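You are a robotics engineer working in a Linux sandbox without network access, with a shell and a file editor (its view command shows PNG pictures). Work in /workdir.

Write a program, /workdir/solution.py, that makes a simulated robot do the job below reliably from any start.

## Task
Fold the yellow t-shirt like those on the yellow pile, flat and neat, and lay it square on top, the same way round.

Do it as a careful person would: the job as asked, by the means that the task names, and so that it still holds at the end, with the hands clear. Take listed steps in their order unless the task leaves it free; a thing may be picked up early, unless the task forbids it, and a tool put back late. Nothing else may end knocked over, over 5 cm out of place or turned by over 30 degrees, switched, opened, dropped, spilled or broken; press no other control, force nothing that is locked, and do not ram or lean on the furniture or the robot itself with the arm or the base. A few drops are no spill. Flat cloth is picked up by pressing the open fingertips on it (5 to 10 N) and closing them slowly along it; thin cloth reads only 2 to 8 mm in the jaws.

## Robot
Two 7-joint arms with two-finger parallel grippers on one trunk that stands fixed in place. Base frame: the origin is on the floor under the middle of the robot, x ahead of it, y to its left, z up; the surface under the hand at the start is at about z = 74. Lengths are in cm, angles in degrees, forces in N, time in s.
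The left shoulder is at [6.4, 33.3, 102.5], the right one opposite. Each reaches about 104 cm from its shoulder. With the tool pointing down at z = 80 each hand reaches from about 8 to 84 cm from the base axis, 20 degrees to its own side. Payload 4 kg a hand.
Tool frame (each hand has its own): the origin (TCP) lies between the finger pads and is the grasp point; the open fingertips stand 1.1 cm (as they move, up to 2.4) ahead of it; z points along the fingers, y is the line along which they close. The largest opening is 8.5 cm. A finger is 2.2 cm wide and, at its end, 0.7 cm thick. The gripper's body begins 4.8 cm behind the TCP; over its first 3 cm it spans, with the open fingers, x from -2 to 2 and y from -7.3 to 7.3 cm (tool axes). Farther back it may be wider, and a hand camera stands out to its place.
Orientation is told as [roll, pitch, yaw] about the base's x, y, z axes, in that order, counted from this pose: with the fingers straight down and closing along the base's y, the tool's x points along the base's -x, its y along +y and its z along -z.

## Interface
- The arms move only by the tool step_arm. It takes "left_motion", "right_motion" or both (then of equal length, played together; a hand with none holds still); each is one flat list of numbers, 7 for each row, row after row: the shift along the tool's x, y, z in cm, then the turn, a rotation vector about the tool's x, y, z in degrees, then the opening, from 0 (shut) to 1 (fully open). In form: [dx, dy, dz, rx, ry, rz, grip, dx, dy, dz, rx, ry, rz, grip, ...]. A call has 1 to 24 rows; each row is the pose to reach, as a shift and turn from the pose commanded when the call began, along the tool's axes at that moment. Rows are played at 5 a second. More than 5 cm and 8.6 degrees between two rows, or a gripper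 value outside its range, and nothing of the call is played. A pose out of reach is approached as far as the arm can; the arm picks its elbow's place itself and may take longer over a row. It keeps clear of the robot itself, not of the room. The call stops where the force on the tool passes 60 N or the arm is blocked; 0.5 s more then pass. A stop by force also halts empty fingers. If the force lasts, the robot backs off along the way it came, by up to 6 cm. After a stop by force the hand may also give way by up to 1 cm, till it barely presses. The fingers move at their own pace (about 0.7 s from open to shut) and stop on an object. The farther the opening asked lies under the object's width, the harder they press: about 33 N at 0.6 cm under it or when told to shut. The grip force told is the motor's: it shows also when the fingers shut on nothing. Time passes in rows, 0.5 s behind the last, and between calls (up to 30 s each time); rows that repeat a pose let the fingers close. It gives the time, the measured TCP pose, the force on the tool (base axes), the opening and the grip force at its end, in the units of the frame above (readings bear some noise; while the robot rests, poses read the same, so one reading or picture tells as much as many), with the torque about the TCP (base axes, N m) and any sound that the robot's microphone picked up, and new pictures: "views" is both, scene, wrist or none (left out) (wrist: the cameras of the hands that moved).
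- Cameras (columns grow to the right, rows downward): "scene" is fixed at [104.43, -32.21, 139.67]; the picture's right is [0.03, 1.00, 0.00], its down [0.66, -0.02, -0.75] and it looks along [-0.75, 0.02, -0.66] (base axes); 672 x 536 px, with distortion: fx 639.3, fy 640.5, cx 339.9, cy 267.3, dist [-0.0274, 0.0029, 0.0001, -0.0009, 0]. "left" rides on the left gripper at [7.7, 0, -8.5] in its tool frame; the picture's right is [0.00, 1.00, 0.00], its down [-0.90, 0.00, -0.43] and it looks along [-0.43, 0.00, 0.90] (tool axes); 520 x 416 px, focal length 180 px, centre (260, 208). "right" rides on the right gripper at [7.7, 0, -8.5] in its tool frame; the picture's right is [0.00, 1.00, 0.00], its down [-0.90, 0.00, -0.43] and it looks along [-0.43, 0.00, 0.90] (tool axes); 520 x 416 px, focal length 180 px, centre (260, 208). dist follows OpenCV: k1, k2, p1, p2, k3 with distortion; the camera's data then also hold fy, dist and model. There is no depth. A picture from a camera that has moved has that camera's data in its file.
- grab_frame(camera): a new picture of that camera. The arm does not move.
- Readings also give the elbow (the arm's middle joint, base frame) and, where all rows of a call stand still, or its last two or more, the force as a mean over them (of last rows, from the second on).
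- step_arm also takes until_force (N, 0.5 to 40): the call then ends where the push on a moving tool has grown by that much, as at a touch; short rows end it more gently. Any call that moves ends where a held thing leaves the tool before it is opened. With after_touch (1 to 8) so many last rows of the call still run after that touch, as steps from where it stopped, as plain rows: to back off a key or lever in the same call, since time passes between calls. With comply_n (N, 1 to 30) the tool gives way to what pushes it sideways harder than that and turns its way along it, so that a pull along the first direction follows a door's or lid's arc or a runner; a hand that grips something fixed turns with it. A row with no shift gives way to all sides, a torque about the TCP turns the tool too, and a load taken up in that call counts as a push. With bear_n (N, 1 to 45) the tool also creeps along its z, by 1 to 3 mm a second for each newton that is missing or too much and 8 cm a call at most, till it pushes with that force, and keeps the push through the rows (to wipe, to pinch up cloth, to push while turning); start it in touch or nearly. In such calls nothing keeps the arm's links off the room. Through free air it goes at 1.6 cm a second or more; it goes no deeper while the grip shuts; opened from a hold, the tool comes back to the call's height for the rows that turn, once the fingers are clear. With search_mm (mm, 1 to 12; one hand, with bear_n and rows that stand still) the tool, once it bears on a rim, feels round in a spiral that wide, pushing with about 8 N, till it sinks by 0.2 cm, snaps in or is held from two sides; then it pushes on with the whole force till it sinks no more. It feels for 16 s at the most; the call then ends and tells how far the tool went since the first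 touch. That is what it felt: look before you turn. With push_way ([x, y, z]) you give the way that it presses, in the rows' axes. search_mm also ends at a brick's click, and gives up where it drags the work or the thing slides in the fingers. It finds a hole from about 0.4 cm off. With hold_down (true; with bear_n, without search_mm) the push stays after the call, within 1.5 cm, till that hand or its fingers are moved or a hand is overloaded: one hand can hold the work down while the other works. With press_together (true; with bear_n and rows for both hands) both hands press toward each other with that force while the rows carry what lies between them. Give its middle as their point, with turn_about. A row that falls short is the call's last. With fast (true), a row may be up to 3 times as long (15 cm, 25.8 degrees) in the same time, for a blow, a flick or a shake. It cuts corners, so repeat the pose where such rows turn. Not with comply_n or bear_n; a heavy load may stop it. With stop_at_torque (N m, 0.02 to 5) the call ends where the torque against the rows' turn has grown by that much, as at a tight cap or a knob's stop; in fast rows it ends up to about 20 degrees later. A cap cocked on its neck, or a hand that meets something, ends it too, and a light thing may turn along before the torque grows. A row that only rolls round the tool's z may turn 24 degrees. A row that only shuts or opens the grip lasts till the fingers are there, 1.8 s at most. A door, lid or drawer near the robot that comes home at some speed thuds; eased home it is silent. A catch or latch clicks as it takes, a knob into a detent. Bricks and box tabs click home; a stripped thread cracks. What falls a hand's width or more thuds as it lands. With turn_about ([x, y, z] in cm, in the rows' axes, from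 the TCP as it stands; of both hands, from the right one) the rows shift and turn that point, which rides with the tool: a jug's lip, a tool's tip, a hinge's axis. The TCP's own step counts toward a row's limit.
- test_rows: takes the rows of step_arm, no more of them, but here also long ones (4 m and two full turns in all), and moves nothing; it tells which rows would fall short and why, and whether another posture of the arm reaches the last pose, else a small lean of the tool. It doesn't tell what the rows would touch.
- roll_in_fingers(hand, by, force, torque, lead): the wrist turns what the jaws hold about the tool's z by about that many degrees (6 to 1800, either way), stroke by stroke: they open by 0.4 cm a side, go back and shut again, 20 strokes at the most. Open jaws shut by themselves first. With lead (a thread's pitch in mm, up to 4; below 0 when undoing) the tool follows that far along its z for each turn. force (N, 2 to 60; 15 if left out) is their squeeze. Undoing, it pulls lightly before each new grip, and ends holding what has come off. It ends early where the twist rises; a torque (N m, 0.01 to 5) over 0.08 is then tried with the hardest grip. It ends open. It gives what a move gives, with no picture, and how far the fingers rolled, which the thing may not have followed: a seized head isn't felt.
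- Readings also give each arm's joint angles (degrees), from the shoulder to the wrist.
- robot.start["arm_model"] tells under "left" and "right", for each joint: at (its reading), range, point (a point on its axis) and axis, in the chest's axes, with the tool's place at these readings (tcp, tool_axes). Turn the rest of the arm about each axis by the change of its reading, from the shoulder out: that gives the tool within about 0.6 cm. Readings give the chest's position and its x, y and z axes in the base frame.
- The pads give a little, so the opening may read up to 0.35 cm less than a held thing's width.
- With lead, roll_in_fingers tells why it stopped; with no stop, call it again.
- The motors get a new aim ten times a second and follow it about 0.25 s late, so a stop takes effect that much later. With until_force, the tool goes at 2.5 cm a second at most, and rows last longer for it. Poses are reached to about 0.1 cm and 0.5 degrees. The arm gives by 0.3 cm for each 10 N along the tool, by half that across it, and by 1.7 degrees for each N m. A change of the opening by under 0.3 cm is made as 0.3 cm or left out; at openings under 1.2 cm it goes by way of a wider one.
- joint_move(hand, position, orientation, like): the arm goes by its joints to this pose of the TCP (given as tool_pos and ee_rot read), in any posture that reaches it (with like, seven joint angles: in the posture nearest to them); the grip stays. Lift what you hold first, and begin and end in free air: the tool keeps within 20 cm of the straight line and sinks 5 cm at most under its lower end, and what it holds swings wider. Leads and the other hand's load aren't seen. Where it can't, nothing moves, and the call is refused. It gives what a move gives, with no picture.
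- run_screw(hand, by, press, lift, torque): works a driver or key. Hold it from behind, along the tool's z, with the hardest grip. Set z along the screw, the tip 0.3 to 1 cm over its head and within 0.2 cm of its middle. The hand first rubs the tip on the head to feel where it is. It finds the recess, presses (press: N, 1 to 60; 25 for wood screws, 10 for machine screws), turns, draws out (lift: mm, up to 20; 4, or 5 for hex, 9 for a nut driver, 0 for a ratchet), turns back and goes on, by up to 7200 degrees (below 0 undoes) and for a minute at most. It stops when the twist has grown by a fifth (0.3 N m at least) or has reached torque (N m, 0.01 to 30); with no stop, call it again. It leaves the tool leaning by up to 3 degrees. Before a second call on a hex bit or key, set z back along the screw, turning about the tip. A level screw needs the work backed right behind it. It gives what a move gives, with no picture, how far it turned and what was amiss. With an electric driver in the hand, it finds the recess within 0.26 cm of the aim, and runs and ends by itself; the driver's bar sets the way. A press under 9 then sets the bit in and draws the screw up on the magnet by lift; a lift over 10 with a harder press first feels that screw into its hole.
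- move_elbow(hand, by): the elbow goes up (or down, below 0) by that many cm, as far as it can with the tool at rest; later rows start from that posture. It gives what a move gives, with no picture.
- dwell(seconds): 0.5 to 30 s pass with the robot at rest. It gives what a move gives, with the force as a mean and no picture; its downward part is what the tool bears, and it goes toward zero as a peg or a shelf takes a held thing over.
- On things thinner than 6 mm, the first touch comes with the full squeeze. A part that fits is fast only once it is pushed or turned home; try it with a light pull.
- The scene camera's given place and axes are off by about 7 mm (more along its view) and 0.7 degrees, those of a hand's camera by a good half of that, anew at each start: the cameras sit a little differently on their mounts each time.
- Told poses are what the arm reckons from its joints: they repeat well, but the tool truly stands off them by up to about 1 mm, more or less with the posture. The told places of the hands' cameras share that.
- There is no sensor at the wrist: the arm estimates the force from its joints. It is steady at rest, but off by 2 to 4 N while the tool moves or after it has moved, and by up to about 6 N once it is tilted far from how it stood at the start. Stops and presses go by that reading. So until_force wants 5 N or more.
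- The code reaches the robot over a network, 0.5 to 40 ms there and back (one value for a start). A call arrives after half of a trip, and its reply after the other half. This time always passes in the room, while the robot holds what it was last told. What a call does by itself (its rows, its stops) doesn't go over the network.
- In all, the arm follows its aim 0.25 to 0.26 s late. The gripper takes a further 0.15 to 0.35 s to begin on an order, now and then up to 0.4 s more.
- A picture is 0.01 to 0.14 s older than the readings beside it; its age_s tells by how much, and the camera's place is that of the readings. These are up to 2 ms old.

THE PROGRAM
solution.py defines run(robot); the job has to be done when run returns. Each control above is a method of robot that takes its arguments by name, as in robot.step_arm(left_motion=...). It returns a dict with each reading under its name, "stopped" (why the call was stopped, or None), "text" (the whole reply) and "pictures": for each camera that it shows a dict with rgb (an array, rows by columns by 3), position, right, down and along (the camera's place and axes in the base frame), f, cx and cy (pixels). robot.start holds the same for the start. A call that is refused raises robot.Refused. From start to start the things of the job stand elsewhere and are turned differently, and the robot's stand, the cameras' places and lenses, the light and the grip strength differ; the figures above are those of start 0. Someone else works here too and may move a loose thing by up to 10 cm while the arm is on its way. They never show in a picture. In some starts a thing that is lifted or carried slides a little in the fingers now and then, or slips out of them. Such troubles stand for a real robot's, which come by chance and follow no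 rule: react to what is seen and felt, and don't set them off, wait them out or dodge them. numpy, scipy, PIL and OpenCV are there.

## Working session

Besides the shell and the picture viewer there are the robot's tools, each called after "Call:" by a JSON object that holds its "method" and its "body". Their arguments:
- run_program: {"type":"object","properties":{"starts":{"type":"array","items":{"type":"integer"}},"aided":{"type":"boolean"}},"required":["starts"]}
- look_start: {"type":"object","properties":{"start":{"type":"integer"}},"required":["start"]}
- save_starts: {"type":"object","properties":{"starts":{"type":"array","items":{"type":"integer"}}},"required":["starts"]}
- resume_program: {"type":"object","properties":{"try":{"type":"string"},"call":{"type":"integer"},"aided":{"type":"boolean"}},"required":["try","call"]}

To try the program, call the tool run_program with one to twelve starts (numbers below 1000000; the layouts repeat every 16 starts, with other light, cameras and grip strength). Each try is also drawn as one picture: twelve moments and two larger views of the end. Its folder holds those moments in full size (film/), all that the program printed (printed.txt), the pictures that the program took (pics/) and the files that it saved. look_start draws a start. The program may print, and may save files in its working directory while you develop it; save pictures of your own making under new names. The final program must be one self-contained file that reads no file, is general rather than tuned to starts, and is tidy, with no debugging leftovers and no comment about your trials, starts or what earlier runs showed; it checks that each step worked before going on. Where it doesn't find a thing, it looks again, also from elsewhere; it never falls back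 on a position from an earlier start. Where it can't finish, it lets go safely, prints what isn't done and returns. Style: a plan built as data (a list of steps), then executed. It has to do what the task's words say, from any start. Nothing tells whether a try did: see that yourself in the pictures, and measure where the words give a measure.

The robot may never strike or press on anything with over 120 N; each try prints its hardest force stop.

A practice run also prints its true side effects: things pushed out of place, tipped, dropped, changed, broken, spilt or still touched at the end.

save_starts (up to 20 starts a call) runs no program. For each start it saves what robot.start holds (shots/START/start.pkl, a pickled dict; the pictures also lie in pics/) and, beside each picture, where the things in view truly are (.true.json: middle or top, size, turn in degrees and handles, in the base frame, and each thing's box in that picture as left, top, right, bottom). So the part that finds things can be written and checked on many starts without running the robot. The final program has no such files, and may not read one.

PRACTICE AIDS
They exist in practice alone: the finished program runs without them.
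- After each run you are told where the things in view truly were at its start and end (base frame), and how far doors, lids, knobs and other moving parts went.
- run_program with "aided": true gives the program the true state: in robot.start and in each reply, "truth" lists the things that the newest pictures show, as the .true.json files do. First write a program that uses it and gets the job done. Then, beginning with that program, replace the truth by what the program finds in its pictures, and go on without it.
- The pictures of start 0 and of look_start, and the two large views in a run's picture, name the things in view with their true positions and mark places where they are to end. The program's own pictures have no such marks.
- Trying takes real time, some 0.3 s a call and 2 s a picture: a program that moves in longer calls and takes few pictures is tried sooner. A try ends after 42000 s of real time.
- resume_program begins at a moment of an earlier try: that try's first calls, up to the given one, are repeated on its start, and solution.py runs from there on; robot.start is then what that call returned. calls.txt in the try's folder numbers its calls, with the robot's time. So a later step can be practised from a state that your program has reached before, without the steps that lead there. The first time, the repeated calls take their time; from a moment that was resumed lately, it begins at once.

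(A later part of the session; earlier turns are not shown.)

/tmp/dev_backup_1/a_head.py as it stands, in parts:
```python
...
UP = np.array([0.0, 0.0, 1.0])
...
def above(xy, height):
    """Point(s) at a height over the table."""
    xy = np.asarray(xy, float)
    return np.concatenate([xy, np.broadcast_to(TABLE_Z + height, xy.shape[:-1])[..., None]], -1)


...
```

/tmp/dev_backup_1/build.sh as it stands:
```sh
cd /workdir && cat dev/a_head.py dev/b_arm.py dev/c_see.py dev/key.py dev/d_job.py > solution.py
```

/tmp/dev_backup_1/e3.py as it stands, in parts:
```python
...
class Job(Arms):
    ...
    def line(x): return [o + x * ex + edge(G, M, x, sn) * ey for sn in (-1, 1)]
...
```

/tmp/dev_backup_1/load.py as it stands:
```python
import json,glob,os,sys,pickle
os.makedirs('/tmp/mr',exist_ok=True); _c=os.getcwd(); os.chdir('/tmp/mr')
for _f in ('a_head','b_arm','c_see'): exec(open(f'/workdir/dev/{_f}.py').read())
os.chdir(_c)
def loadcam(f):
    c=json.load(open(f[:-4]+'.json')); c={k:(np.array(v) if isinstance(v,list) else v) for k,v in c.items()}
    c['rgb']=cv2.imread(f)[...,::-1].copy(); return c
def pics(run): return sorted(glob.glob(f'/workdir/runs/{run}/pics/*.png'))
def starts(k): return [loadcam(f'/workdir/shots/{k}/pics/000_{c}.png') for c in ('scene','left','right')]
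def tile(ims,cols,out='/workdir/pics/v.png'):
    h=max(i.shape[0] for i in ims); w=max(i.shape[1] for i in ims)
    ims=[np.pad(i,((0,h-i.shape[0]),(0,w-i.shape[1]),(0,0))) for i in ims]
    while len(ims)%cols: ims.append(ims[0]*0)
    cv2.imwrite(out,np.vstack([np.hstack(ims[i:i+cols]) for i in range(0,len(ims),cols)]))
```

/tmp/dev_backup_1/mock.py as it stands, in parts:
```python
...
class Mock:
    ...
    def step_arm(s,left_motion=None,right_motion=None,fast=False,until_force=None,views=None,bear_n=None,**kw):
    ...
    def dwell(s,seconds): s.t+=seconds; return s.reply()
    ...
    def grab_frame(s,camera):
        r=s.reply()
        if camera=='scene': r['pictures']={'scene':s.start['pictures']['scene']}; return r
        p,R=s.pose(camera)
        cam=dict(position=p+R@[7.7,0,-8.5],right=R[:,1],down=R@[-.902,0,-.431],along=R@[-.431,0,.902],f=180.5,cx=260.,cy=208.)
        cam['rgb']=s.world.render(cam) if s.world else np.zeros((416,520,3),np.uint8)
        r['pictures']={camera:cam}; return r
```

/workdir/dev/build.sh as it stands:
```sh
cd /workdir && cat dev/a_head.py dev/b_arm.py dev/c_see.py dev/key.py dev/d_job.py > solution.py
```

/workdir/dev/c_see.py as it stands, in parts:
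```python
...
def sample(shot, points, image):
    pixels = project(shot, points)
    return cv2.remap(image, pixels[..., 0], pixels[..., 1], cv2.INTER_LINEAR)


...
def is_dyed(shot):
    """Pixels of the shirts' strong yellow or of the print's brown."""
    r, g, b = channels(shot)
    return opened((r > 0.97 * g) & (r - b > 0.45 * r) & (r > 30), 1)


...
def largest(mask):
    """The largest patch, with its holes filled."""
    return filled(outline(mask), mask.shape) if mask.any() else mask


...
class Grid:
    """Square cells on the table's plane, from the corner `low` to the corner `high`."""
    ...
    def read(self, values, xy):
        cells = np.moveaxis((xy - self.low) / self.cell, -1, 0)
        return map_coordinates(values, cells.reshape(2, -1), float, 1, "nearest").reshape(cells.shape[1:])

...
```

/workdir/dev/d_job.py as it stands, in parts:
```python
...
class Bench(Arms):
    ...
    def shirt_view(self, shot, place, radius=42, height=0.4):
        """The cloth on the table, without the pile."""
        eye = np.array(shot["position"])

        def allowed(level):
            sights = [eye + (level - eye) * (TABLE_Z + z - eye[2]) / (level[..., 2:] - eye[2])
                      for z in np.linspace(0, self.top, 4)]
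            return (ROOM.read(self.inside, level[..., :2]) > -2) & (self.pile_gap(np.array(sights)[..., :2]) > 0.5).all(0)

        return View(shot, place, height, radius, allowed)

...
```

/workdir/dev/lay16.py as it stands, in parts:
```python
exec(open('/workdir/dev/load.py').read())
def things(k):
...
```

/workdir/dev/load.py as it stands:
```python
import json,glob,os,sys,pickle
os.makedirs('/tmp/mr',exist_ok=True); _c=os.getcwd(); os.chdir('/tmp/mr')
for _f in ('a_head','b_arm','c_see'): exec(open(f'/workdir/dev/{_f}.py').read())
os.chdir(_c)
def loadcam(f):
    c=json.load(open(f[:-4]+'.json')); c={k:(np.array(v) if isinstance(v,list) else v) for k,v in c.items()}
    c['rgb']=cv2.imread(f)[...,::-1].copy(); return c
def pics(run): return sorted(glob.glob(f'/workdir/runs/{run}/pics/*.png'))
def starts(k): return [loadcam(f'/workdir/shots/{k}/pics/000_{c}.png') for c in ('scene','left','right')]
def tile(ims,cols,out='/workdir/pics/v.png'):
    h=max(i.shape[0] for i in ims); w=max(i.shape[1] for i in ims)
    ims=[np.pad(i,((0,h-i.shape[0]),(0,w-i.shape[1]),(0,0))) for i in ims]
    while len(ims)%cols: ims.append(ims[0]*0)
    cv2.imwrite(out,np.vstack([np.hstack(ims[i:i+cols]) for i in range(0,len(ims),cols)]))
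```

```bash
cd /workdir; sed -n 67,240p dev/e3.py | cut -c1-240; ls runs/005_start1/pics | grep png | tr '\n' ' '; grep -v "^    [lr]" runs/005_start10/log.txt | cut -c1-170 | head -70
```

```text
    def pinch(s, spots, axes, w=3.5, rest=0.35, shifts={}, clear=1.2, press=8):
        low = {h: above(spots[h], rest + 1.1 * axes[h][2, 0]) for h in spots}
        s.travel({h: (low[h] + UP * (clear + 1 + 2 * abs(axes[h][2, 0])) - 6 * axes[h][:, 2], axes[h], w) for h in spots})
        s.go({h: (low[h] + UP * clear,) for h in spots})
        F0 = {h: s.push(h) for h in spots}
        st = s.go({**{h: (low[h] - UP * 0.7,) for h in spots}, 'step': 0.5}, until_force=6)
        dz = {h: s.tip(h)[2] - low[h][2] for h in spots}; F1 = {h: s.push(h) for h in spots}
        more = {h: np.clip((press - (F1[h] - F0[h])) / 18, 0.15, 0.5) + 0.2 * axes[h][2, 0] for h in spots}
        deep = {h: s.tip(h) - UP * more[h] for h in spots}
        s.go({h: (deep[h],) for h in spots}, {**{h: (deep[h] + np.r_[shifts.get(h, np.zeros(2)), 0], None, 1.5) for h in spots}, 'rows': 2 if shifts else 1}, {h: (None, None, 0) for h in spots})
        for h in spots: log(f'   pinch {h} at {r1(spots[h])} head {wrap(heading_of(axes[h])):.0f} lean {np.degrees(np.arcsin(axes[h][2,0])):.0f} stop {bool(st)} dz {dz[h]:.2f} F {F0[h]} {F1[h]} {s.push(h)} more {more[h]:.2f} width {s.width(
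        return [h for h in spots if s.width(h) < 0.08]

    def pinch_sure(s, spots, axes, inward, **kw):
        for k in range(3):
            missed = s.pinch(spots, axes, **kw)
            if not missed: return
            s.go({h: (s.tip(h) + UP * 2, None, 3.5) for h in missed})
            spots = {h: spots[h] + 0.8 * inward[h] for h in missed}; kw['press'] = 11
        raise RuntimeError('no hold')

    def pinch_one(s, h, xy, inward, **kw):
        s.pinch_sure({h: xy}, stances({h: above(xy, 0)}, {h: [bearing(h, xy)]}, s.body(HANDS[h == 'left'])), {h: inward}, **kw)

    def pinch_line(s, p, q, w, rest):
        cost = lambda a, b: effort('left', a) + effort('right', b) + crowding(a, b)
        swapped = cost(q, p) < cost(p, q)
        ends = dict(zip(HANDS, (q, p) if swapped else (p, q))); e = unit(ends['right'] - ends['left']); inward = {'left': e, 'right': -e}
        axes = stances({h: above(ends[h] + 2 * inward[h], 0) for h in HANDS}, {h: [angle(e), angle(-e)] for h in HANDS})
        along = {h: abs(axes[h][:2, 1] @ e) for h in HANDS}
        spots = {h: ends[h] + inward[h] * (1.5 + (w / 2 - 0.6) * along[h]) for h in HANDS}
        s.pinch_sure(spots, axes, inward, w=w, rest=rest, shifts={h: inward[h] * along[h] * w / 2 for h in HANDS})
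        return swapped, np.linalg.norm(s.tip('left')[:2] - ends['left'])

    def lay(s, A, E, N, span, ramp, rest):
        now = {h: s.tip(h) for h in HANDS}; turn = wrap(angle(E) - angle(now['right'][:2] - now['left'][:2]))
        end = {'left': A, 'right': A + span * E}
        axes = stances({h: above(end[h], rest) for h in HANDS}, {h: [heading_of(s.axes(h)) + turn] for h in HANDS})
        back, rise = ramp[0]
        m0 = now['left'][:2]; m1 = A + N * back; span0 = np.linalg.norm((now['left'] - now['right'])[:2])
        legs = []; n = 2 + int(abs(turn) > 40); h0 = min(now[h][2] for h in HANDS) - TABLE_Z
        R0 = {h: s.axes(h) for h in HANDS}
        for k in range(1, n + 1):
            f = k / n; g = f ** 1.4; e = way(angle(E) - turn * (1 - g)); m = m0 + (m1 - m0) * g; sp = span0 + (span - span0) * f
            legs.append({h: (above(m + sg * e * sp, h0 + (rise - h0) * f), Slerp([0, 1], Rotation.from_matrix([R0[h], axes[h]]))(g).as_matrix()) for h, sg in zip(HANDS, (0, 1))})
        legs.append({'left': (), 'rows': 3})
        legs += [{**{h: (above(end[h] + N * x, z), axes[h]) for h in HANDS}, 'step': 3.5} for x, z in ramp[1:]]
        lift = {h: rest + 0.3 + 1.1 * axes[h][2, 0] for h in HANDS}
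        legs.append({**{h: (above(end[h] + N * 3, lift[h] + 1.5), axes[h]) for h in HANDS}, 'step': 4})
        legs.append({**{h: (above(end[h], lift[h]), axes[h]) for h in HANDS}, 'rows': 2})
        st = s.go(*legs); s.show('laid')
        if st: raise RuntimeError('stopped')

    def let_go(s, hands, out, look, height, w=3.0):
        tips = {h: s.tip(h) for h in hands}; out = np.r_[out, 0]
        sweep = {h: tips[h] + out * (0.5 + 2.5 * abs(s.axes(h)[:, 1] @ out)) for h in hands}
        s.go({h: (None, None, w) for h in hands}, {**{h: (sweep[h] + UP * 0.2,) for h in hands}, 'rows': 2}, {h: (sweep[h] + UP * 4 - 3 * s.axes(h)[:, 2],) for h in hands})
        goal = {'right': view_pose('right', look, height)}
        if 'left' in hands:
            b = bearing('left', tips['left']); goal['left'] = (above(tips['left'][:2] - way(b) * 16 + way(b + 90) * 14, 22), tool(b, 20), FULL_OPEN)
        s.travel(goal, [{h: (s.tip(h) + UP * 7,) for h in hands}]); s.show('look')
        shot = s.picture('right'); s.tell()
        if 'left' in hands: s.picture('left')
        return shot

def edge(grid, mask, x, sign, half=1.0):
    """where the cloth ends along the grid's second axis, at first coordinate x"""
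    rows = np.abs(grid.own[:, 0, 0] - x) <= half; ys = grid.own[0, :, 1]
    return sign * np.median([(sign * ys[m]).max() for m in mask[rows] if m.any()])

def key_of(robot):
    return KEY[tuple(np.round(robot.start['right_tool_pos'][:2], 0))]

def run(robot):
    J = Job(robot); k = key_of(robot)
    w = [3.0, 4.0][k % 2]; rise2, back2 = [(12, 11), (15, 13), (18, 15)][k % 3]; grip = k // 2 % 3
    log('start', k, 'w', w, 'second', rise2, back2, 'grip', grip)
    try: steps(J, w, rise2, back2, grip)
    except Exception as e:
        import traceback; log(traceback.format_exc()); print('failed', repr(e)[:100])

def steps(J, w, rise2, back2, grip):
    shot, centre = J.survey()
    # 1 tip
    b = bearing('left', centre)
    J.go({'right': view_pose('right', centre, 32)}, fast=True); shot = J.picture('right')
    G = Grid(centre, way(0), (-30, 30, -30, 30), 0.25); M = J.cloth(shot, G); C = outline(M)
    D = disc(12).astype(np.float32); share = cv2.filter2D(M.astype(np.float32), -1, D / D.sum())[tuple(C.T)]
    tip = G.xy[tuple(C[np.argmin(share)])]; P = G.xy[M]; inw = unit(P[np.linalg.norm(P - tip, axis=1) < 4].mean(0) - tip)
    log('   tip', r1(tip), share.min(), 'neck', J.truth['neck'])
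    J.pinch_one('right', tip + 1.8 * inw, inw, clear=2.5); J.show('tip')
    # tail
    spots = ROOM.xy[::5, ::5][(J.inside[::5, ::5] > 5) & (J.room[::5, ::5] > 6)]; spots = spots[effort('left', spots) < 3]
    ang = np.arange(0, 360, 7.5); A = np.repeat(spots, len(ang), 0); E = way(np.tile(ang, len(spots)))
    cost = effort('left', A) + effort('right', A - 5 * E, 52) + effort('right', A + 47 * E, 10) + crowding(A, A + 47 * E)
    for x in (-5, 10, 20, 30): cost += J.trouble(A + x * E + 7 * left_of(E)) + J.trouble(A + x * E - 7 * left_of(E))
    cost += J.trouble(A + 44 * E, 4) + J.cramped(A + 46 * E) + J.cramped(A) + (wrap(angle(E) - angle(SHOULDER['right'][:2] + 50 * J.into - SHOULDER['left'][:2]) + 15) / 60) ** 2 + np.linalg.norm(A - tip, axis=1) / 60
    i = np.argmin(cost); A, E = A[i], E[i]; log('   tail plan', r1(A), angle(E), cost[i])
    up = above(A - 5 * E, 52); end = above(A + 46 * E, 10); bl = bearing('left', A)
    park = (above(A - way(bl) * 34 + way(bl + 90) * 14, 28), tool(bl, 30))
    J.go({'right': (J.tip('right') + UP * 14,)}, {'right': (up, tool(bearing('right', up))), 'left': park}, {'right': (), 'rows': 2},
         {'right': ((up + end) / 2,)}, {'right': (end, tool(bearing('right', end))), 'left': view_pose('left', A, 30)}); J.show('tail laid')
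    shot = J.picture('left'); J.tell(); J.picture('right')
    G = Grid(A, E, (-25, 20, -20, 20), 0.25); P = G.xy[J.cloth(shot, G)]
    tail = P[np.argmax(np.linalg.norm(P - end[:2], axis=1))]; inw = unit(P[np.linalg.norm(P - tail, axis=1) < 4].mean(0) - tail)
    J.pinch_one('left', tail + 1.8 * inw, inw); J.show('tail')
    # 2 spread by the diagonal
    span = np.linalg.norm(J.tip('left') - J.tip('right')) + 1; log('   span', span)
    shape = [(0, 0, 3), (span, 0, 3), (12, 28, 4), (6, 14, 3), (27, 24, 0), (40, 20, 0), (span / 2, 0, 3)]
    plans = [(J.place(span, side, 28, 34, shape, [((0, 0), (12, 27), False)], keep=0.5), side) for side in (1, -1)]
    (A, E, N, _), side = min(plans, key=lambda p: p[0][3])
    J.lay(A, E, N, span, [(34, 30), (24, 23)], 1.0)
    shot = J.let_go(['right'], -N, A + 20 * E + 14 * N, 42)
    G = Grid(A, E, (-25, 60, -45, 45), 0.25); P = G.xy[J.cloth(shot, G)]; P = P[np.linalg.norm(P - A, axis=1) < 36]
    corner = P[np.argmax(P @ (0.94 * N - 0.34 * E))]
    K = np.array(J.truth['own_corners'])[:2, :2]; held = np.argmin(np.linalg.norm(K - A, axis=1))
    log('   corner', r1(corner), 'far', np.linalg.norm(corner - A), 'held', held, np.linalg.norm(K[held] - A), 'off truth', np.linalg.norm(corner - K[1 - held]))
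    if np.linalg.norm(corner - K[1 - held]) > 5: corner = K[1 - held]
    inw = unit(P[np.linalg.norm(P - corner, axis=1) < 4].mean(0) - corner)
    J.pinch_one('right', corner + 2.0 * inw, inw); J.show('hem')
    # 3 lay by the hem, face up
    span = 28.0; side = 1 if held == 0 else -1; c = span / 2
    shape = [(c + sg * x, y - 1, -3 if x > 20 else 2.5) for x, y in SHIRT for sg in (-1, 1)] + [(c + sg * 15.7, 15, 2.5) for sg in (-1, 1)]
    plans = [(J.place(span, side, 44, 51, shape, [((c + sg * FOLD, 1), (c + sg * FOLD, 41), True)], keep=0.3), sg) for sg in (-1, 1)]
    (A, E, N, _), sg = min(plans, key=lambda p: p[0][3])
    J.lay(A, E, N, span, [(51, 46), (39, 38)], 0.6)
    shot = J.let_go(HANDS, -N, A + c * E + 21 * N, 50)
    # 4 first side
    K = np.array(J.truth['own_corners'])[:2, :2]; neck = np.array(J.truth['neck'][:2]); o = K.mean(0); ey = unit(neck - o); ex = -left_of(ey)
    G = Grid(o, ex, (-35, 35, -12, 56), 0.25); M = J.cloth(shot, G)
    log('   flat: hem', np.linalg.norm(K[0] - K[1]), 'len', np.linalg.norm(neck - o), 'area', M.sum() / 16, 'face', np.sign((K[1] - K[0]) @ ex))
    def line(x): return [o + x * ex + edge(G, M, x, sn) * ey for sn in (-1, 1)]
    both = lambda a, b: min(effort('left', a) + effort('right', b) + crowding(a, b), effort('left', b) + effort('right', a) + crowding(b, a))
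    sg = min((-1, 1), key=lambda g: both(*line(g * FOLD)) + 0.1 * np.linalg.norm(o + g * FOLD * ex - SHOULDER['left'][:2]))
    swapped, inset = J.pinch_line(*line(sg * FOLD), w, 0.35); J.show('first side')
    a, b = (J.tip(h)[:2] for h in HANDS); span = np.linalg.norm(b - a); side = np.sign(left_of(b - a) @ ex) * -sg
    S = lambda y: (43.5 - y if swapped else y) - inset
    shape = [(S(y), x + FOLD - 1, -3 if x > 20 else 2.5) for x, y in SHIRT] + [(S(0), 0, 3), (S(43), 0, 3), (S(15), 24, 2.5)]
    A, E, N, _ = J.place(span, side, 34, 31, shape, [((0, 18), (span, 18), False), ((S(22), 2), (S(22), 16), True)])
    J.lay(A, E, N, span, [(31, 35), (28, 25), (21, 19)], 0.8)
    shot = J.let_go(HANDS, -N, A + span / 2 * E + 14 * N, 44)
    # 5 second side
    G = Grid(A, E, (-15, 55, -45, 45), 0.25); M = J.cloth(shot, G)
    xs = np.arange(6, span - 5, 2.0); fit = np.polyfit(xs, [edge(G, M, x, -side) for x in xs], 1); log('   fold edge', fit)
    o = A + fit[1] * left_of(E); E = unit(E + fit[0] * left_of(E)); N = side * left_of(E)
    G = Grid(o, -left_of(E), (-45, 45, -15, 55), 0.25); M = J.cloth(shot, G); wide = 2 * FOLD - 0.3
    sw2, _ = J.pinch_line(*[o + wide * N + edge(G, M, -side * wide, sn) * E for sn in (-1, 1)], w, 0.4); J.show('second side')
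    a, b = (J.tip(h)[:2] for h in HANDS); span = np.linalg.norm(b - a)
    J.lay(a - 0.5 * N, unit(b - a), -N, span, [(back2, rise2)], 1.2)
    centre = (a + b) / 2 - FOLD * N
    shot = J.let_go(HANDS, N, centre, 40)
    # 6 half
    ey = -E if swapped else E
    G = Grid(centre, -left_of(ey), (-25, 25, -35, 35), 0.25); M = J.cloth(shot, G, 0.8)
    y0, y1 = (np.mean([edge(G, M, x, sn) for x in (-6, 6)]) for sn in (-1, 1)); half = (y0 + y1) / 2 - 0.3
    G = Grid(centre, ey, (-35, 35, -25, 25), 0.25); M = J.cloth(shot, G, 0.8)
    ends = [centre + half * ey + edge(G, M, half, sn) * left_of(ey) for sn in (-1, 1)]
    log('   strip length', y1 - y0, 'widths', r1([edge(G, M, x, 1) - edge(G, M, x, -1) for x in np.linspace(y0 + 3, y1 - 4, 6)]))
    J.pinch_line(*ends, w + 0.5, 0.7); J.show('half')
    a, b = (J.tip(h)[:2] for h in HANDS); span = np.linalg.norm(b - a); side = np.sign(left_of(b - a) @ ey)
    A, E, N, _ = J.place(span, side, 22, 27, [(x, y, 3) for x in (-3, span + 3) for y in (0, 11, 22)], [], keep=4)
    J.lay(A, E, N, span, [(27, 24), (18, 17.5)], 1.8)
    centre = A + span / 2 * E + 10 * N
    shot = J.let_go(HANDS, -N, centre, 34)
    # 7 onto the pile
    G = Grid(centre, -left_of(N), (-25, 25, -25, 25), 0.25); M = J.cloth(shot, G, 1.2)
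    x0, x1 = np.percentile(G.own[M][:, 0], [2, 98]); xm = (x0 + x1) / 2; y0 = edge(G, M, xm, -1, 3); y1 = G.own[M][:, 1].max()
    log('   package', x1 - x0, y1 - y0, 'area', M.sum() / 16)
    wide, inset = [(4.0, 2.6), (6.5, 3.6), (7.0, 2.2)][grip]
    spot = centre - xm * left_of(N) + (y0 + inset) * N
    collar = way(J.pile['yaw'] + 90); goal = np.array(J.pile['centre'][:2]) - collar * (11.45 - inset + 0.5); turn = wrap(angle(collar) - angle(N))
    head = min((angle(N) + 90, angle(N) - 90), key=lambda hd: max(abs(wrap(hd - bearing('right', spot))), abs(wrap(hd + turn - bearing('right', goal)))))
    J.pinch_sure({'right': spot}, stances({'right': above(spot, 0)}, {'right': [head]}, J.body('left')), {'right': N}, w=wide, rest=1.3, clear=1.8, press=10); J.show('package')
    head = heading_of(J.axes('right')); top = 6.2; up = above(goal + collar * 23, top + 24)
000_left.png 000_right.png 000_scene.png 002_left.png 003_right.png 005_right.png 015_left.png 016_right.png 028_right.png 040_right.png 041_left.png 054_right.png 055_left.png 066_right.png 067_left.png 078_right.png 079_left.png 086_left.png 087_scene.png 088_right.png 093_right.png start 10 w 3.0 second 15 13 grip 2
[1] survey t=4.1 
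   tip [59.3, 8.1] 0.29559746 neck [62.7, 5.0, 74.1]
   pinch right at [60.2, 6.5] head 36 lean 0 stop True dz -0.14 F 0.0 2.4 4.7 more 0.31 width 0.62
[9] tip t=17.2 
   tail plan [62.5, 7.5] -67.49999999999999 0.053842615010773365
[11] tail laid t=25.3 
   truth {'own_corners': [[66.7, 3.5, 74.2], [65.7, -1.6, 74.2], [67.5, -21.3, 77.4], [74.3, -11.0, 77.4]], 'neck': [79.1, -33.5, 83.2], 'lies_open': 0.37, 'top_z': 85.0,
   pinch left at [67.1, 2.5] head -27 lean 0 stop True dz 0.17 F 1.1 2.4 6.6 more 0.37 width 0.59
[17] tail t=35.9 
   span 41.551053335994226
   place cost 0.6 turn -30 A [60.0, 7.5] e -101
   place cost 0.8 turn 0 A [80.0, 15.0] e -71
[19] laid t=42.8 
[21] look t=46.5 
   truth {'own_corners': [[59.5, 8.3, 74.9], [82.1, -8.2, 74.2], [62.9, -26.5, 74.1], [65.8, -18.0, 74.1]], 'neck': [51.1, -31.3, 76.4], 'lies_open': 0.49, 'top_z': 78.2,
   corner [84.3, -7.8] far 28.736953561572943 held 0 0.943398113205661 off truth 2.2570274419440914
   pinch right at [82.4, -8.2] head 18 lean 16 stop True dz -0.42 F 0.8 1.8 5.5 more 0.44 width 0.16
[26] hem t=54.0 
   place cost 5.0 turn 22 A [57.5, -32.5] e -12
   place cost 6.0 turn 22 A [55.0, -30.0] e -12
[28] laid t=64.0 
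   TIGHT 30 3.0
[30] look t=69.8 
   truth {'own_corners': [[57.7, -34.2, 76.5], [83.0, -41.0, 75.7], [94.2, -10.1, 74.1], [62.4, -8.8, 74.1]], 'neck': [74.4, 1.4, 74.2], 'lies_open': 0.84, 'top_z': 76.8,
   flat: hem 26.197900679252903 len 39.20972455909376 area 1349.0625 face 1.0
   pinch left at [64.9, -0.3] head -95 lean 0 stop True dz -0.04 F 0.8 0.9 5.9 more 0.44 width 0.23
   pinch right at [61.4, -33.6] head 85 lean 0 stop True dz 0.40 F 0.0 2.8 7.8 more 0.29 width 0.27
[36] first side t=83.5 
   place cost 10.4 turn 68 A [55.0, -25.0] e -28
[38] laid t=92.0 
[40] look t=97.2 
   truth {'own_corners': [[82.8, -33.9, 74.2], [92.1, -26.8, 74.2], [78.1, -0.6, 74.7], [64.2, -18.3, 74.6]], 'neck': [57.4, -16.1, 74.2], 'lies_open': 0.62, 'top_z': 78.
   fold edge [ 0.0270979  -1.04399767]
   pinch left at [63.0, -9.7] head -27 lean 10 stop True dz -0.22 F -1.3 1.3 5.9 more 0.33 width 0.27
   pinch right at [93.0, -24.9] head 0 lean 30 stop True dz -0.17 F 0.0 1.0 6.8 more 0.49 width 0.2
[46] second side t=105.0 
[47] laid t=108.3 
[49] look t=112.9 
   truth {'own_corners': [[83.0, -33.9, 74.2], [91.5, -26.2, 74.2], [65.8, -12.4, 74.1], [65.2, -17.0, 74.1]], 'neck': [57.0, -14.2, 74.2], 'lies_open': 0.41, 'top_z': 80
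   strip length 39.25 widths [18.5, 15.1, 14.5, 14.1, 16.9, 18.8]
   pinch left at [75.6, -23.0] head -64 lean 40 stop True dz 0.09 F 1.6 1.9 1.9 more 0.56 width 0.23
   pinch right at [70.8, -32.4] head -119 lean -22 stop True dz 0.23 F 0.2 1.6 6.6 more 0.29 width 0.59
[55] half t=125.3 
   place cost 27.3 turn -8 A [92.5, 20.0] e -124
   TIGHT 56 3.5
[57] laid t=134.2 
[59] look t=139.6 
   truth {'own_corners': [[78.1, 22.2, 74.1], [87.9, 29.9, 74.1], [83.2, 29.1, 76.0], [77.7, 23.3, 74.3]], 'neck': [74.9, 27.3, 74.2], 'lies_open': 0.26, 'top_z': 80.1, '
   package 20.5 25.25 area 442.1875
   pinch right at [94.1, 15.2] head 29 lean 54 stop False dz 0.49 F -2.1 -0.1 0.4 more 0.61 width 0.35
[65] package t=156.7 
[71] on pile t=167.7 
[73] look t=172.0 
   truth {'own_corners': [[81.0, -43.4, 78.0], [76.5, -41.0, 81.2], [78.0, -56.5, 80.7], [82.3, -43.7, 74.3]], 'neck': [78.2, -59.0, 81.9], 'lies_open': 0.27, 'top_z': 85
   pile {'name': 'folded yellow t-shirt', 'centre': [67.7, -48.5, 79.2], 'size': [18.9, 22.9, 2.1], 'yaw': -105.0, 'tilt': 0, 'foot_top_z': [78.2, 80.2]}
```

```bash
cd /workdir; python3 - <<'EOF'
exec(open('/workdir/dev/load.py').read())
ims=[]
for k in (0,1,2,3,4,5,6,8,9,10,13,15):
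    P=[p for p in pics(f'005_start{k}') if p.endswith('right.png')][2:]
    row=[]
    if len(P)<8: print(k,len(P)); continue
    for p in P[2:8]+P[-1:]:
        c=loadcam(p); m=largest(is_dyed(c)); 
        # centre of cloth near optical axis
        pos=c['position']; d=c['along']+c['down']*(-0.15); t=(74-pos[2])/d[2]; ctr=(pos+t*d)[:2]
        G=Grid(ctr-34,ctr+34,0.25); im=sample(c,above(G.xy,6 if p==P[-1] else 0.5),c['rgb'])[::-1,::-1,::-1].copy()
        cv2.putText(im,f'{k} '+os.path.basename(p)[:3],(3,14),0,.5,(255,255,255),1); row.append(im)
    ims+=row
tile(ims,7); print(len(ims))
EOF
```

```text
0 3
6 3
9 3
15 1
56
```

View /workdir/pics/v.png

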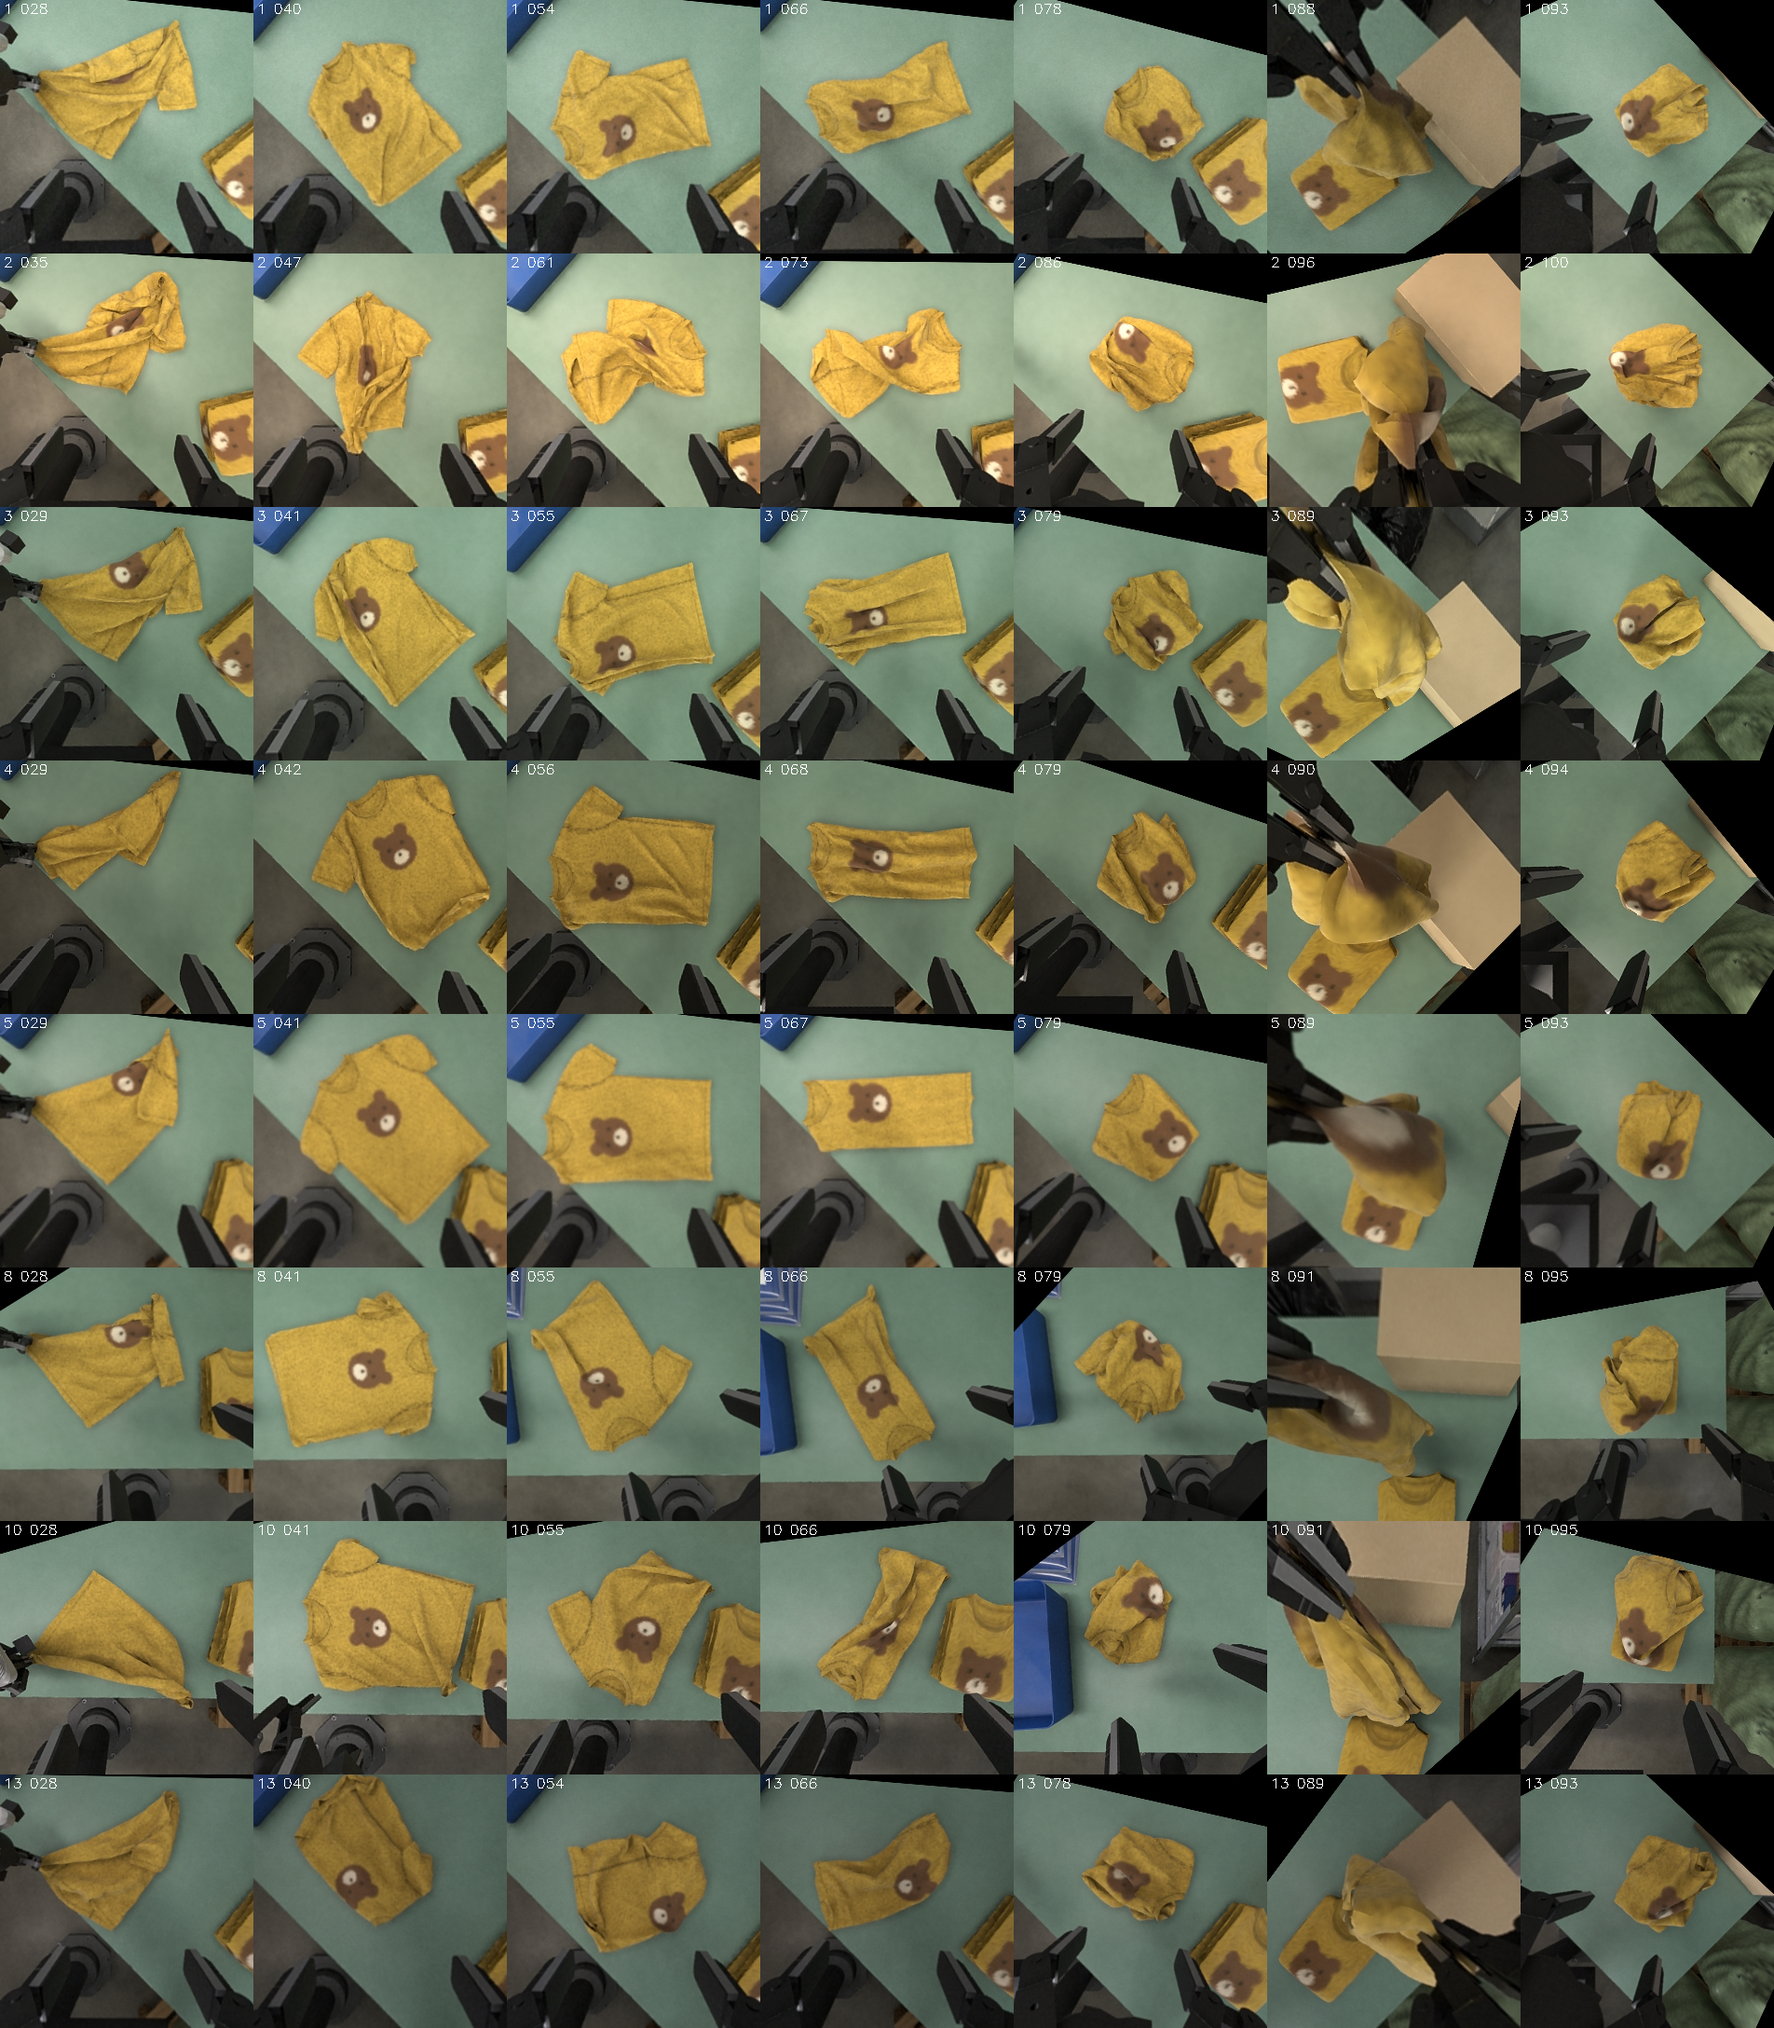

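```bash
cd /workdir
cat > solution.py <<'EOF'
import time
def run(robot):
    t0 = time.time()
    robot.dwell(seconds=4)
    t1 = time.time()
    robot.dwell(seconds=4)
    t2 = time.time()
    robot.step_arm(left_motion=[0, 0, -3, 0, 0, 0, 1] * 10)
    t3 = time.time()
    robot.grab_frame(camera="right")
    print(round(t0 % 10000), round(t1 - t0, 1), round(t2 - t1, 1), round(t3 - t2, 1), round(time.time() - t3, 1))
EOF
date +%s | cut -c7-; grep -v "^   truth" runs/006_start10/calls.txt | cut -c1-110 | sed -n 1,75p
```

```text
8447
1 3.5 s step_arm
2 3.5 s grab_frame
3 3.5 s grab_frame
4 5.5 s step_arm
5 6.5 s step_arm
6 9.5 s step_arm
7 10.4 s step_arm
8 12.5 s step_arm
9 12.5 s grab_frame
10 15.0 s step_arm
11 15.1 s grab_frame
12 17.2 s step_arm
13 18.9 s step_arm
14 24.7 s step_arm
15 24.7 s grab_frame
16 30.3 s step_arm
17 33.1 s step_arm
18 35.6 s step_arm
19 35.7 s grab_frame
20 37.9 s step_arm
21 39.0 s step_arm
22 47.5 s step_arm
23 47.5 s grab_frame
24 53.1 s step_arm
25 55.0 s step_arm
26 56.9 s step_arm
27 59.7 s step_arm
28 59.7 s grab_frame
29 64.7 s step_arm
30 65.7 s step_arm
31 71.5 s step_arm
32 71.5 s grab_frame
33 72.4 s step_arm
34 75.5 s step_arm
35 81.8 s step_arm
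36 85.3 s step_arm
37 88.4 s step_arm
38 90.9 s step_arm
39 90.9 s grab_frame
40 93.5 s step_arm
41 94.6 s step_arm
42 98.1 s step_arm
43 99.0 s step_arm
44 101.5 s step_arm
45 107.7 s step_arm
46 111.5 s step_arm
47 115.1 s step_arm
48 117.1 s step_arm
49 117.1 s grab_frame
50 120.2 s step_arm
51 121.4 s step_arm
52 124.3 s step_arm
53 125.2 s step_arm
54 128.2 s step_arm
55 134.3 s step_arm
56 138.8 s step_arm
57 141.8 s step_arm
58 145.0 s step_arm
59 145.0 s grab_frame
60 145.1 s grab_frame
61 147.3 s step_arm
62 149.0 s step_arm
63 152.4 s step_arm
64 155.0 s step_arm
65 155.0 s grab_frame
66 157.2 s step_arm
67 158.4 s step_arm
68 158.4 s grab_frame
69 160.0 s step_arm
70 161.1 s step_arm
71 164.0 s step_arm
72 165.7 s step_arm
73 168.6 s step_arm
74 170.9 s step_arm
75 170.9 s grab_frame
```

Call:
{"method": "run_program", "body": {"starts": [1], "aided": true}}

```text
start 1: the program ran to its end; ended at 12 s after 4 calls; force stops 0; side effects: none; picture: runs/007_start1/film.png
truly, at the start (base frame, cm): yellow t-shirt middle [66.6, -35.8, 76.6], its own corners (two of the hem, then the upper outer ends) [[67.6, -37.4, 74.1], [68.5, -30.8, 74.1], [69.1, -26.6, 74.5], [67.1, -45.7, 74.1]], the middle of its top edge [73.8, -26.8, 74.1], 24% lying open; folded yellow t-shirt middle [42.7, -72.1, 79.2], turned -145.0 degrees; folded yellow t-shirt middle [42.7, -72.6, 75.0], turned -146.0 degrees
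truly, at the end (base frame, cm): yellow t-shirt middle [66.6, -35.8, 76.6], its own corners (two of the hem, then the upper outer ends) [[67.6, -37.4, 74.1], [68.5, -30.8, 74.1], [69.1, -26.6, 74.5], [67.1, -45.7, 74.1]], the middle of its top edge [73.8, -26.8, 74.1], 24% lying open; folded yellow t-shirt middle [42.7, -72.1, 79.2], turned -145.0 degrees; folded yellow t-shirt middle [42.7, -72.6, 75.0], turned -146.0 degrees
8545 29.1 28.3 17.5 0.9
```

Call:
{"method": "run_program", "body": {"starts": [2], "aided": true}}

```text
start 2: the program ran to its end; ended at 12 s after 4 calls; force stops 0; side effects: none; picture: runs/008_start2/film.png
truly, at the start (base frame, cm): yellow t-shirt middle [59.9, -32.5, 76.6], its own corners (two of the hem, then the upper outer ends) [[61.1, -34.0, 74.1], [61.3, -27.3, 74.1], [61.4, -23.1, 74.5], [61.4, -42.3, 74.1]], the middle of its top edge [66.1, -22.9, 74.1], 24% lying open; folded yellow t-shirt middle [42.4, -68.7, 79.2], turned -168.0 degrees; folded yellow t-shirt middle [42.5, -69.3, 77.1], turned -167.0 degrees; folded yellow t-shirt middle [42.9, -68.6, 75.0], turned -170.0 degrees
truly, at the end (base frame, cm): yellow t-shirt middle [59.9, -32.5, 76.6], its own corners (two of the hem, then the upper outer ends) [[61.1, -34.0, 74.1], [61.3, -27.3, 74.1], [61.4, -23.1, 74.5], [61.4, -42.3, 74.1]], the middle of its top edge [66.1, -22.9, 74.1], 24% lying open; folded yellow t-shirt middle [42.4, -68.7, 79.2], turned -168.0 degrees; folded yellow t-shirt middle [42.5, -69.3, 77.1], turned -167.0 degrees; folded yellow t-shirt middle [42.9, -68.6, 75.0], turned -170.0 degrees
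8712 27.1 26.2 16.0 0.9
```

```bash
cd /workdir; bash dev/build.sh
python3 - <<'EOF'
import cv2,numpy as np,pickle
ims=[]
for f in ('006_start14/v079_flat','006_start10/v059_flat','006_start5/v134_stacked'):
    im=cv2.resize(cv2.imread(f'/workdir/runs/{f}.png'),None,fx=2,fy=2,interpolation=cv2.INTER_CUBIC)
    for x in range(-30,31,10): cv2.line(im,((x+32)*10,0),((x+32)*10,639),(255,255,255),1)
    for y in range(0,51,10): cv2.line(im,(0,(54-y)*10),(639,(54-y)*10),(255,255,255),1)
    ims.append(im)
cv2.imwrite('/workdir/pics/v.png',np.hstack(ims))
s=pickle.load(open('/workdir/shots/0/start.pkl','rb')); print(s['arm_model']['left']['range'])
EOF
grep -A1 "FLAT 2" runs/006_start14/log.txt runs/006_start10/log.txt | cut -c1-330; grep -h -A1 "ON PILE" runs/006_start{5,8,10}/log.txt | cut -c1-500
```

```text
[[-175.0, 175.0], [-126.0, 126.0], [-175.0, 175.0], [2.0, 145.0], [-175.0, 175.0], [-117.0, 117.0], [-175.0, 175.0]]
runs/006_start14/log.txt:[79] t=183.2 FLAT 2 flaw 1.29 max 5.3 wrinkles 0.03 sleeves -25.0 23.5 area 1476 face up False at [2.2, -3.2]
runs/006_start14/log.txt-   truth own [[-15.1, 42.6, 0.4], [14.9, 42.1, 0.2], [24.7, 8.8, -1.2], [-23.9, 8.7, 0.5]] neck [[0.5, 0.8, 0.2]] corners [[15.3, 42.2, 1.2], [-15.1, 42.6, 0.4], [-23.9, 8.7, 0.5], [24.7, 8.8, -1.2]] {'centre': [75.3, -34.9, 74.3], 'top_z': 75.7, 'lies_open': 0.97}
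--
runs/006_start10/log.txt:[59] t=145.0 FLAT 2 flaw 0.90 max 2.2 wrinkles 0.02 sleeves -21.9 23.4 area 1579 face up False at [0.2, 2.6]
runs/006_start10/log.txt-   truth own [[15.6, 1.2, 1.3], [-15.7, 1.6, 2.0], [-16.2, 31.9, 0.1], [20.3, 35.4, 0.1]] neck [[-0.8, 44.2, 0.2]] corners [[-17.1, 39.0, 0.8], [-15.5, 1.2, 0.8], [15.6, 1.2, 1.3], [21.4, 35.0, 1.0]] {'centre': [69.9, -8.5, 74.4], 'top_z': 77.4, 'lies_open': 0.96}
[134] t=289.3 ON PILE x [-11.8, 11.6] y [-11.6, 14.2] half [9.7, 12.0] print [-0.3, -1.4]
   truth own [[-7.9, 3.1, 7.4], [9.6, 4.2, 6.4], [5.0, 4.9, 6.8], [-4.6, 5.1, 6.3]] neck [[1.2, 12.9, 4.4]] corners [[10.0, -8.5, 7.3], [8.7, 11.7, 6.5], [-6.6, 12.9, 6.0], [-9.7, -9.2, 8.5]] {'centre': [36.0, -58.2, 81.6], 'top_z': 83.9, 'lies_open': 0.31}
--
[143] t=308.9 ON PILE x [-11.5, 15.9] y [-11.1, 13.1] half [9.3, 11.5] print [-0.4, -1.7]
   truth own [[-12.7, 9.2, 0.6], [8.8, 9.7, 2.3], [-2.1, 6.8, 7.1], [-8.1, -0.5, 7.1]] neck [[-3.0, 12.8, 4.3]] corners [[9.6, -7.0, 6.9], [8.7, 11.7, 4.4], [-12.7, 9.2, 0.6], [-10.9, -7.2, 8.7]] {'centre': [71.2, -37.2, 80.9], 'top_z': 85.0, 'lies_open': 0.33}
--
[142] t=297.8 ON PILE x [-10.5, 14.0] y [-12.8, 12.1] half [9.9, 12.3] print [0.8, -5.4]
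   truth own [[-9.9, 9.9, 0.2], [12.5, 8.5, 5.1], [6.0, 1.8, 6.7], [1.4, 1.8, 7.6]] neck [[2.0, 8.0, 7.1]] corners [[12.5, 8.5, 5.1], [-9.9, 9.9, 0.2], [-7.4, -7.6, 7.4], [10.9, -9.6, 6.7]] {'centre': [70.6, -32.3, 81.4], 'top_z': 84.4, 'lies_open': 0.28}
```

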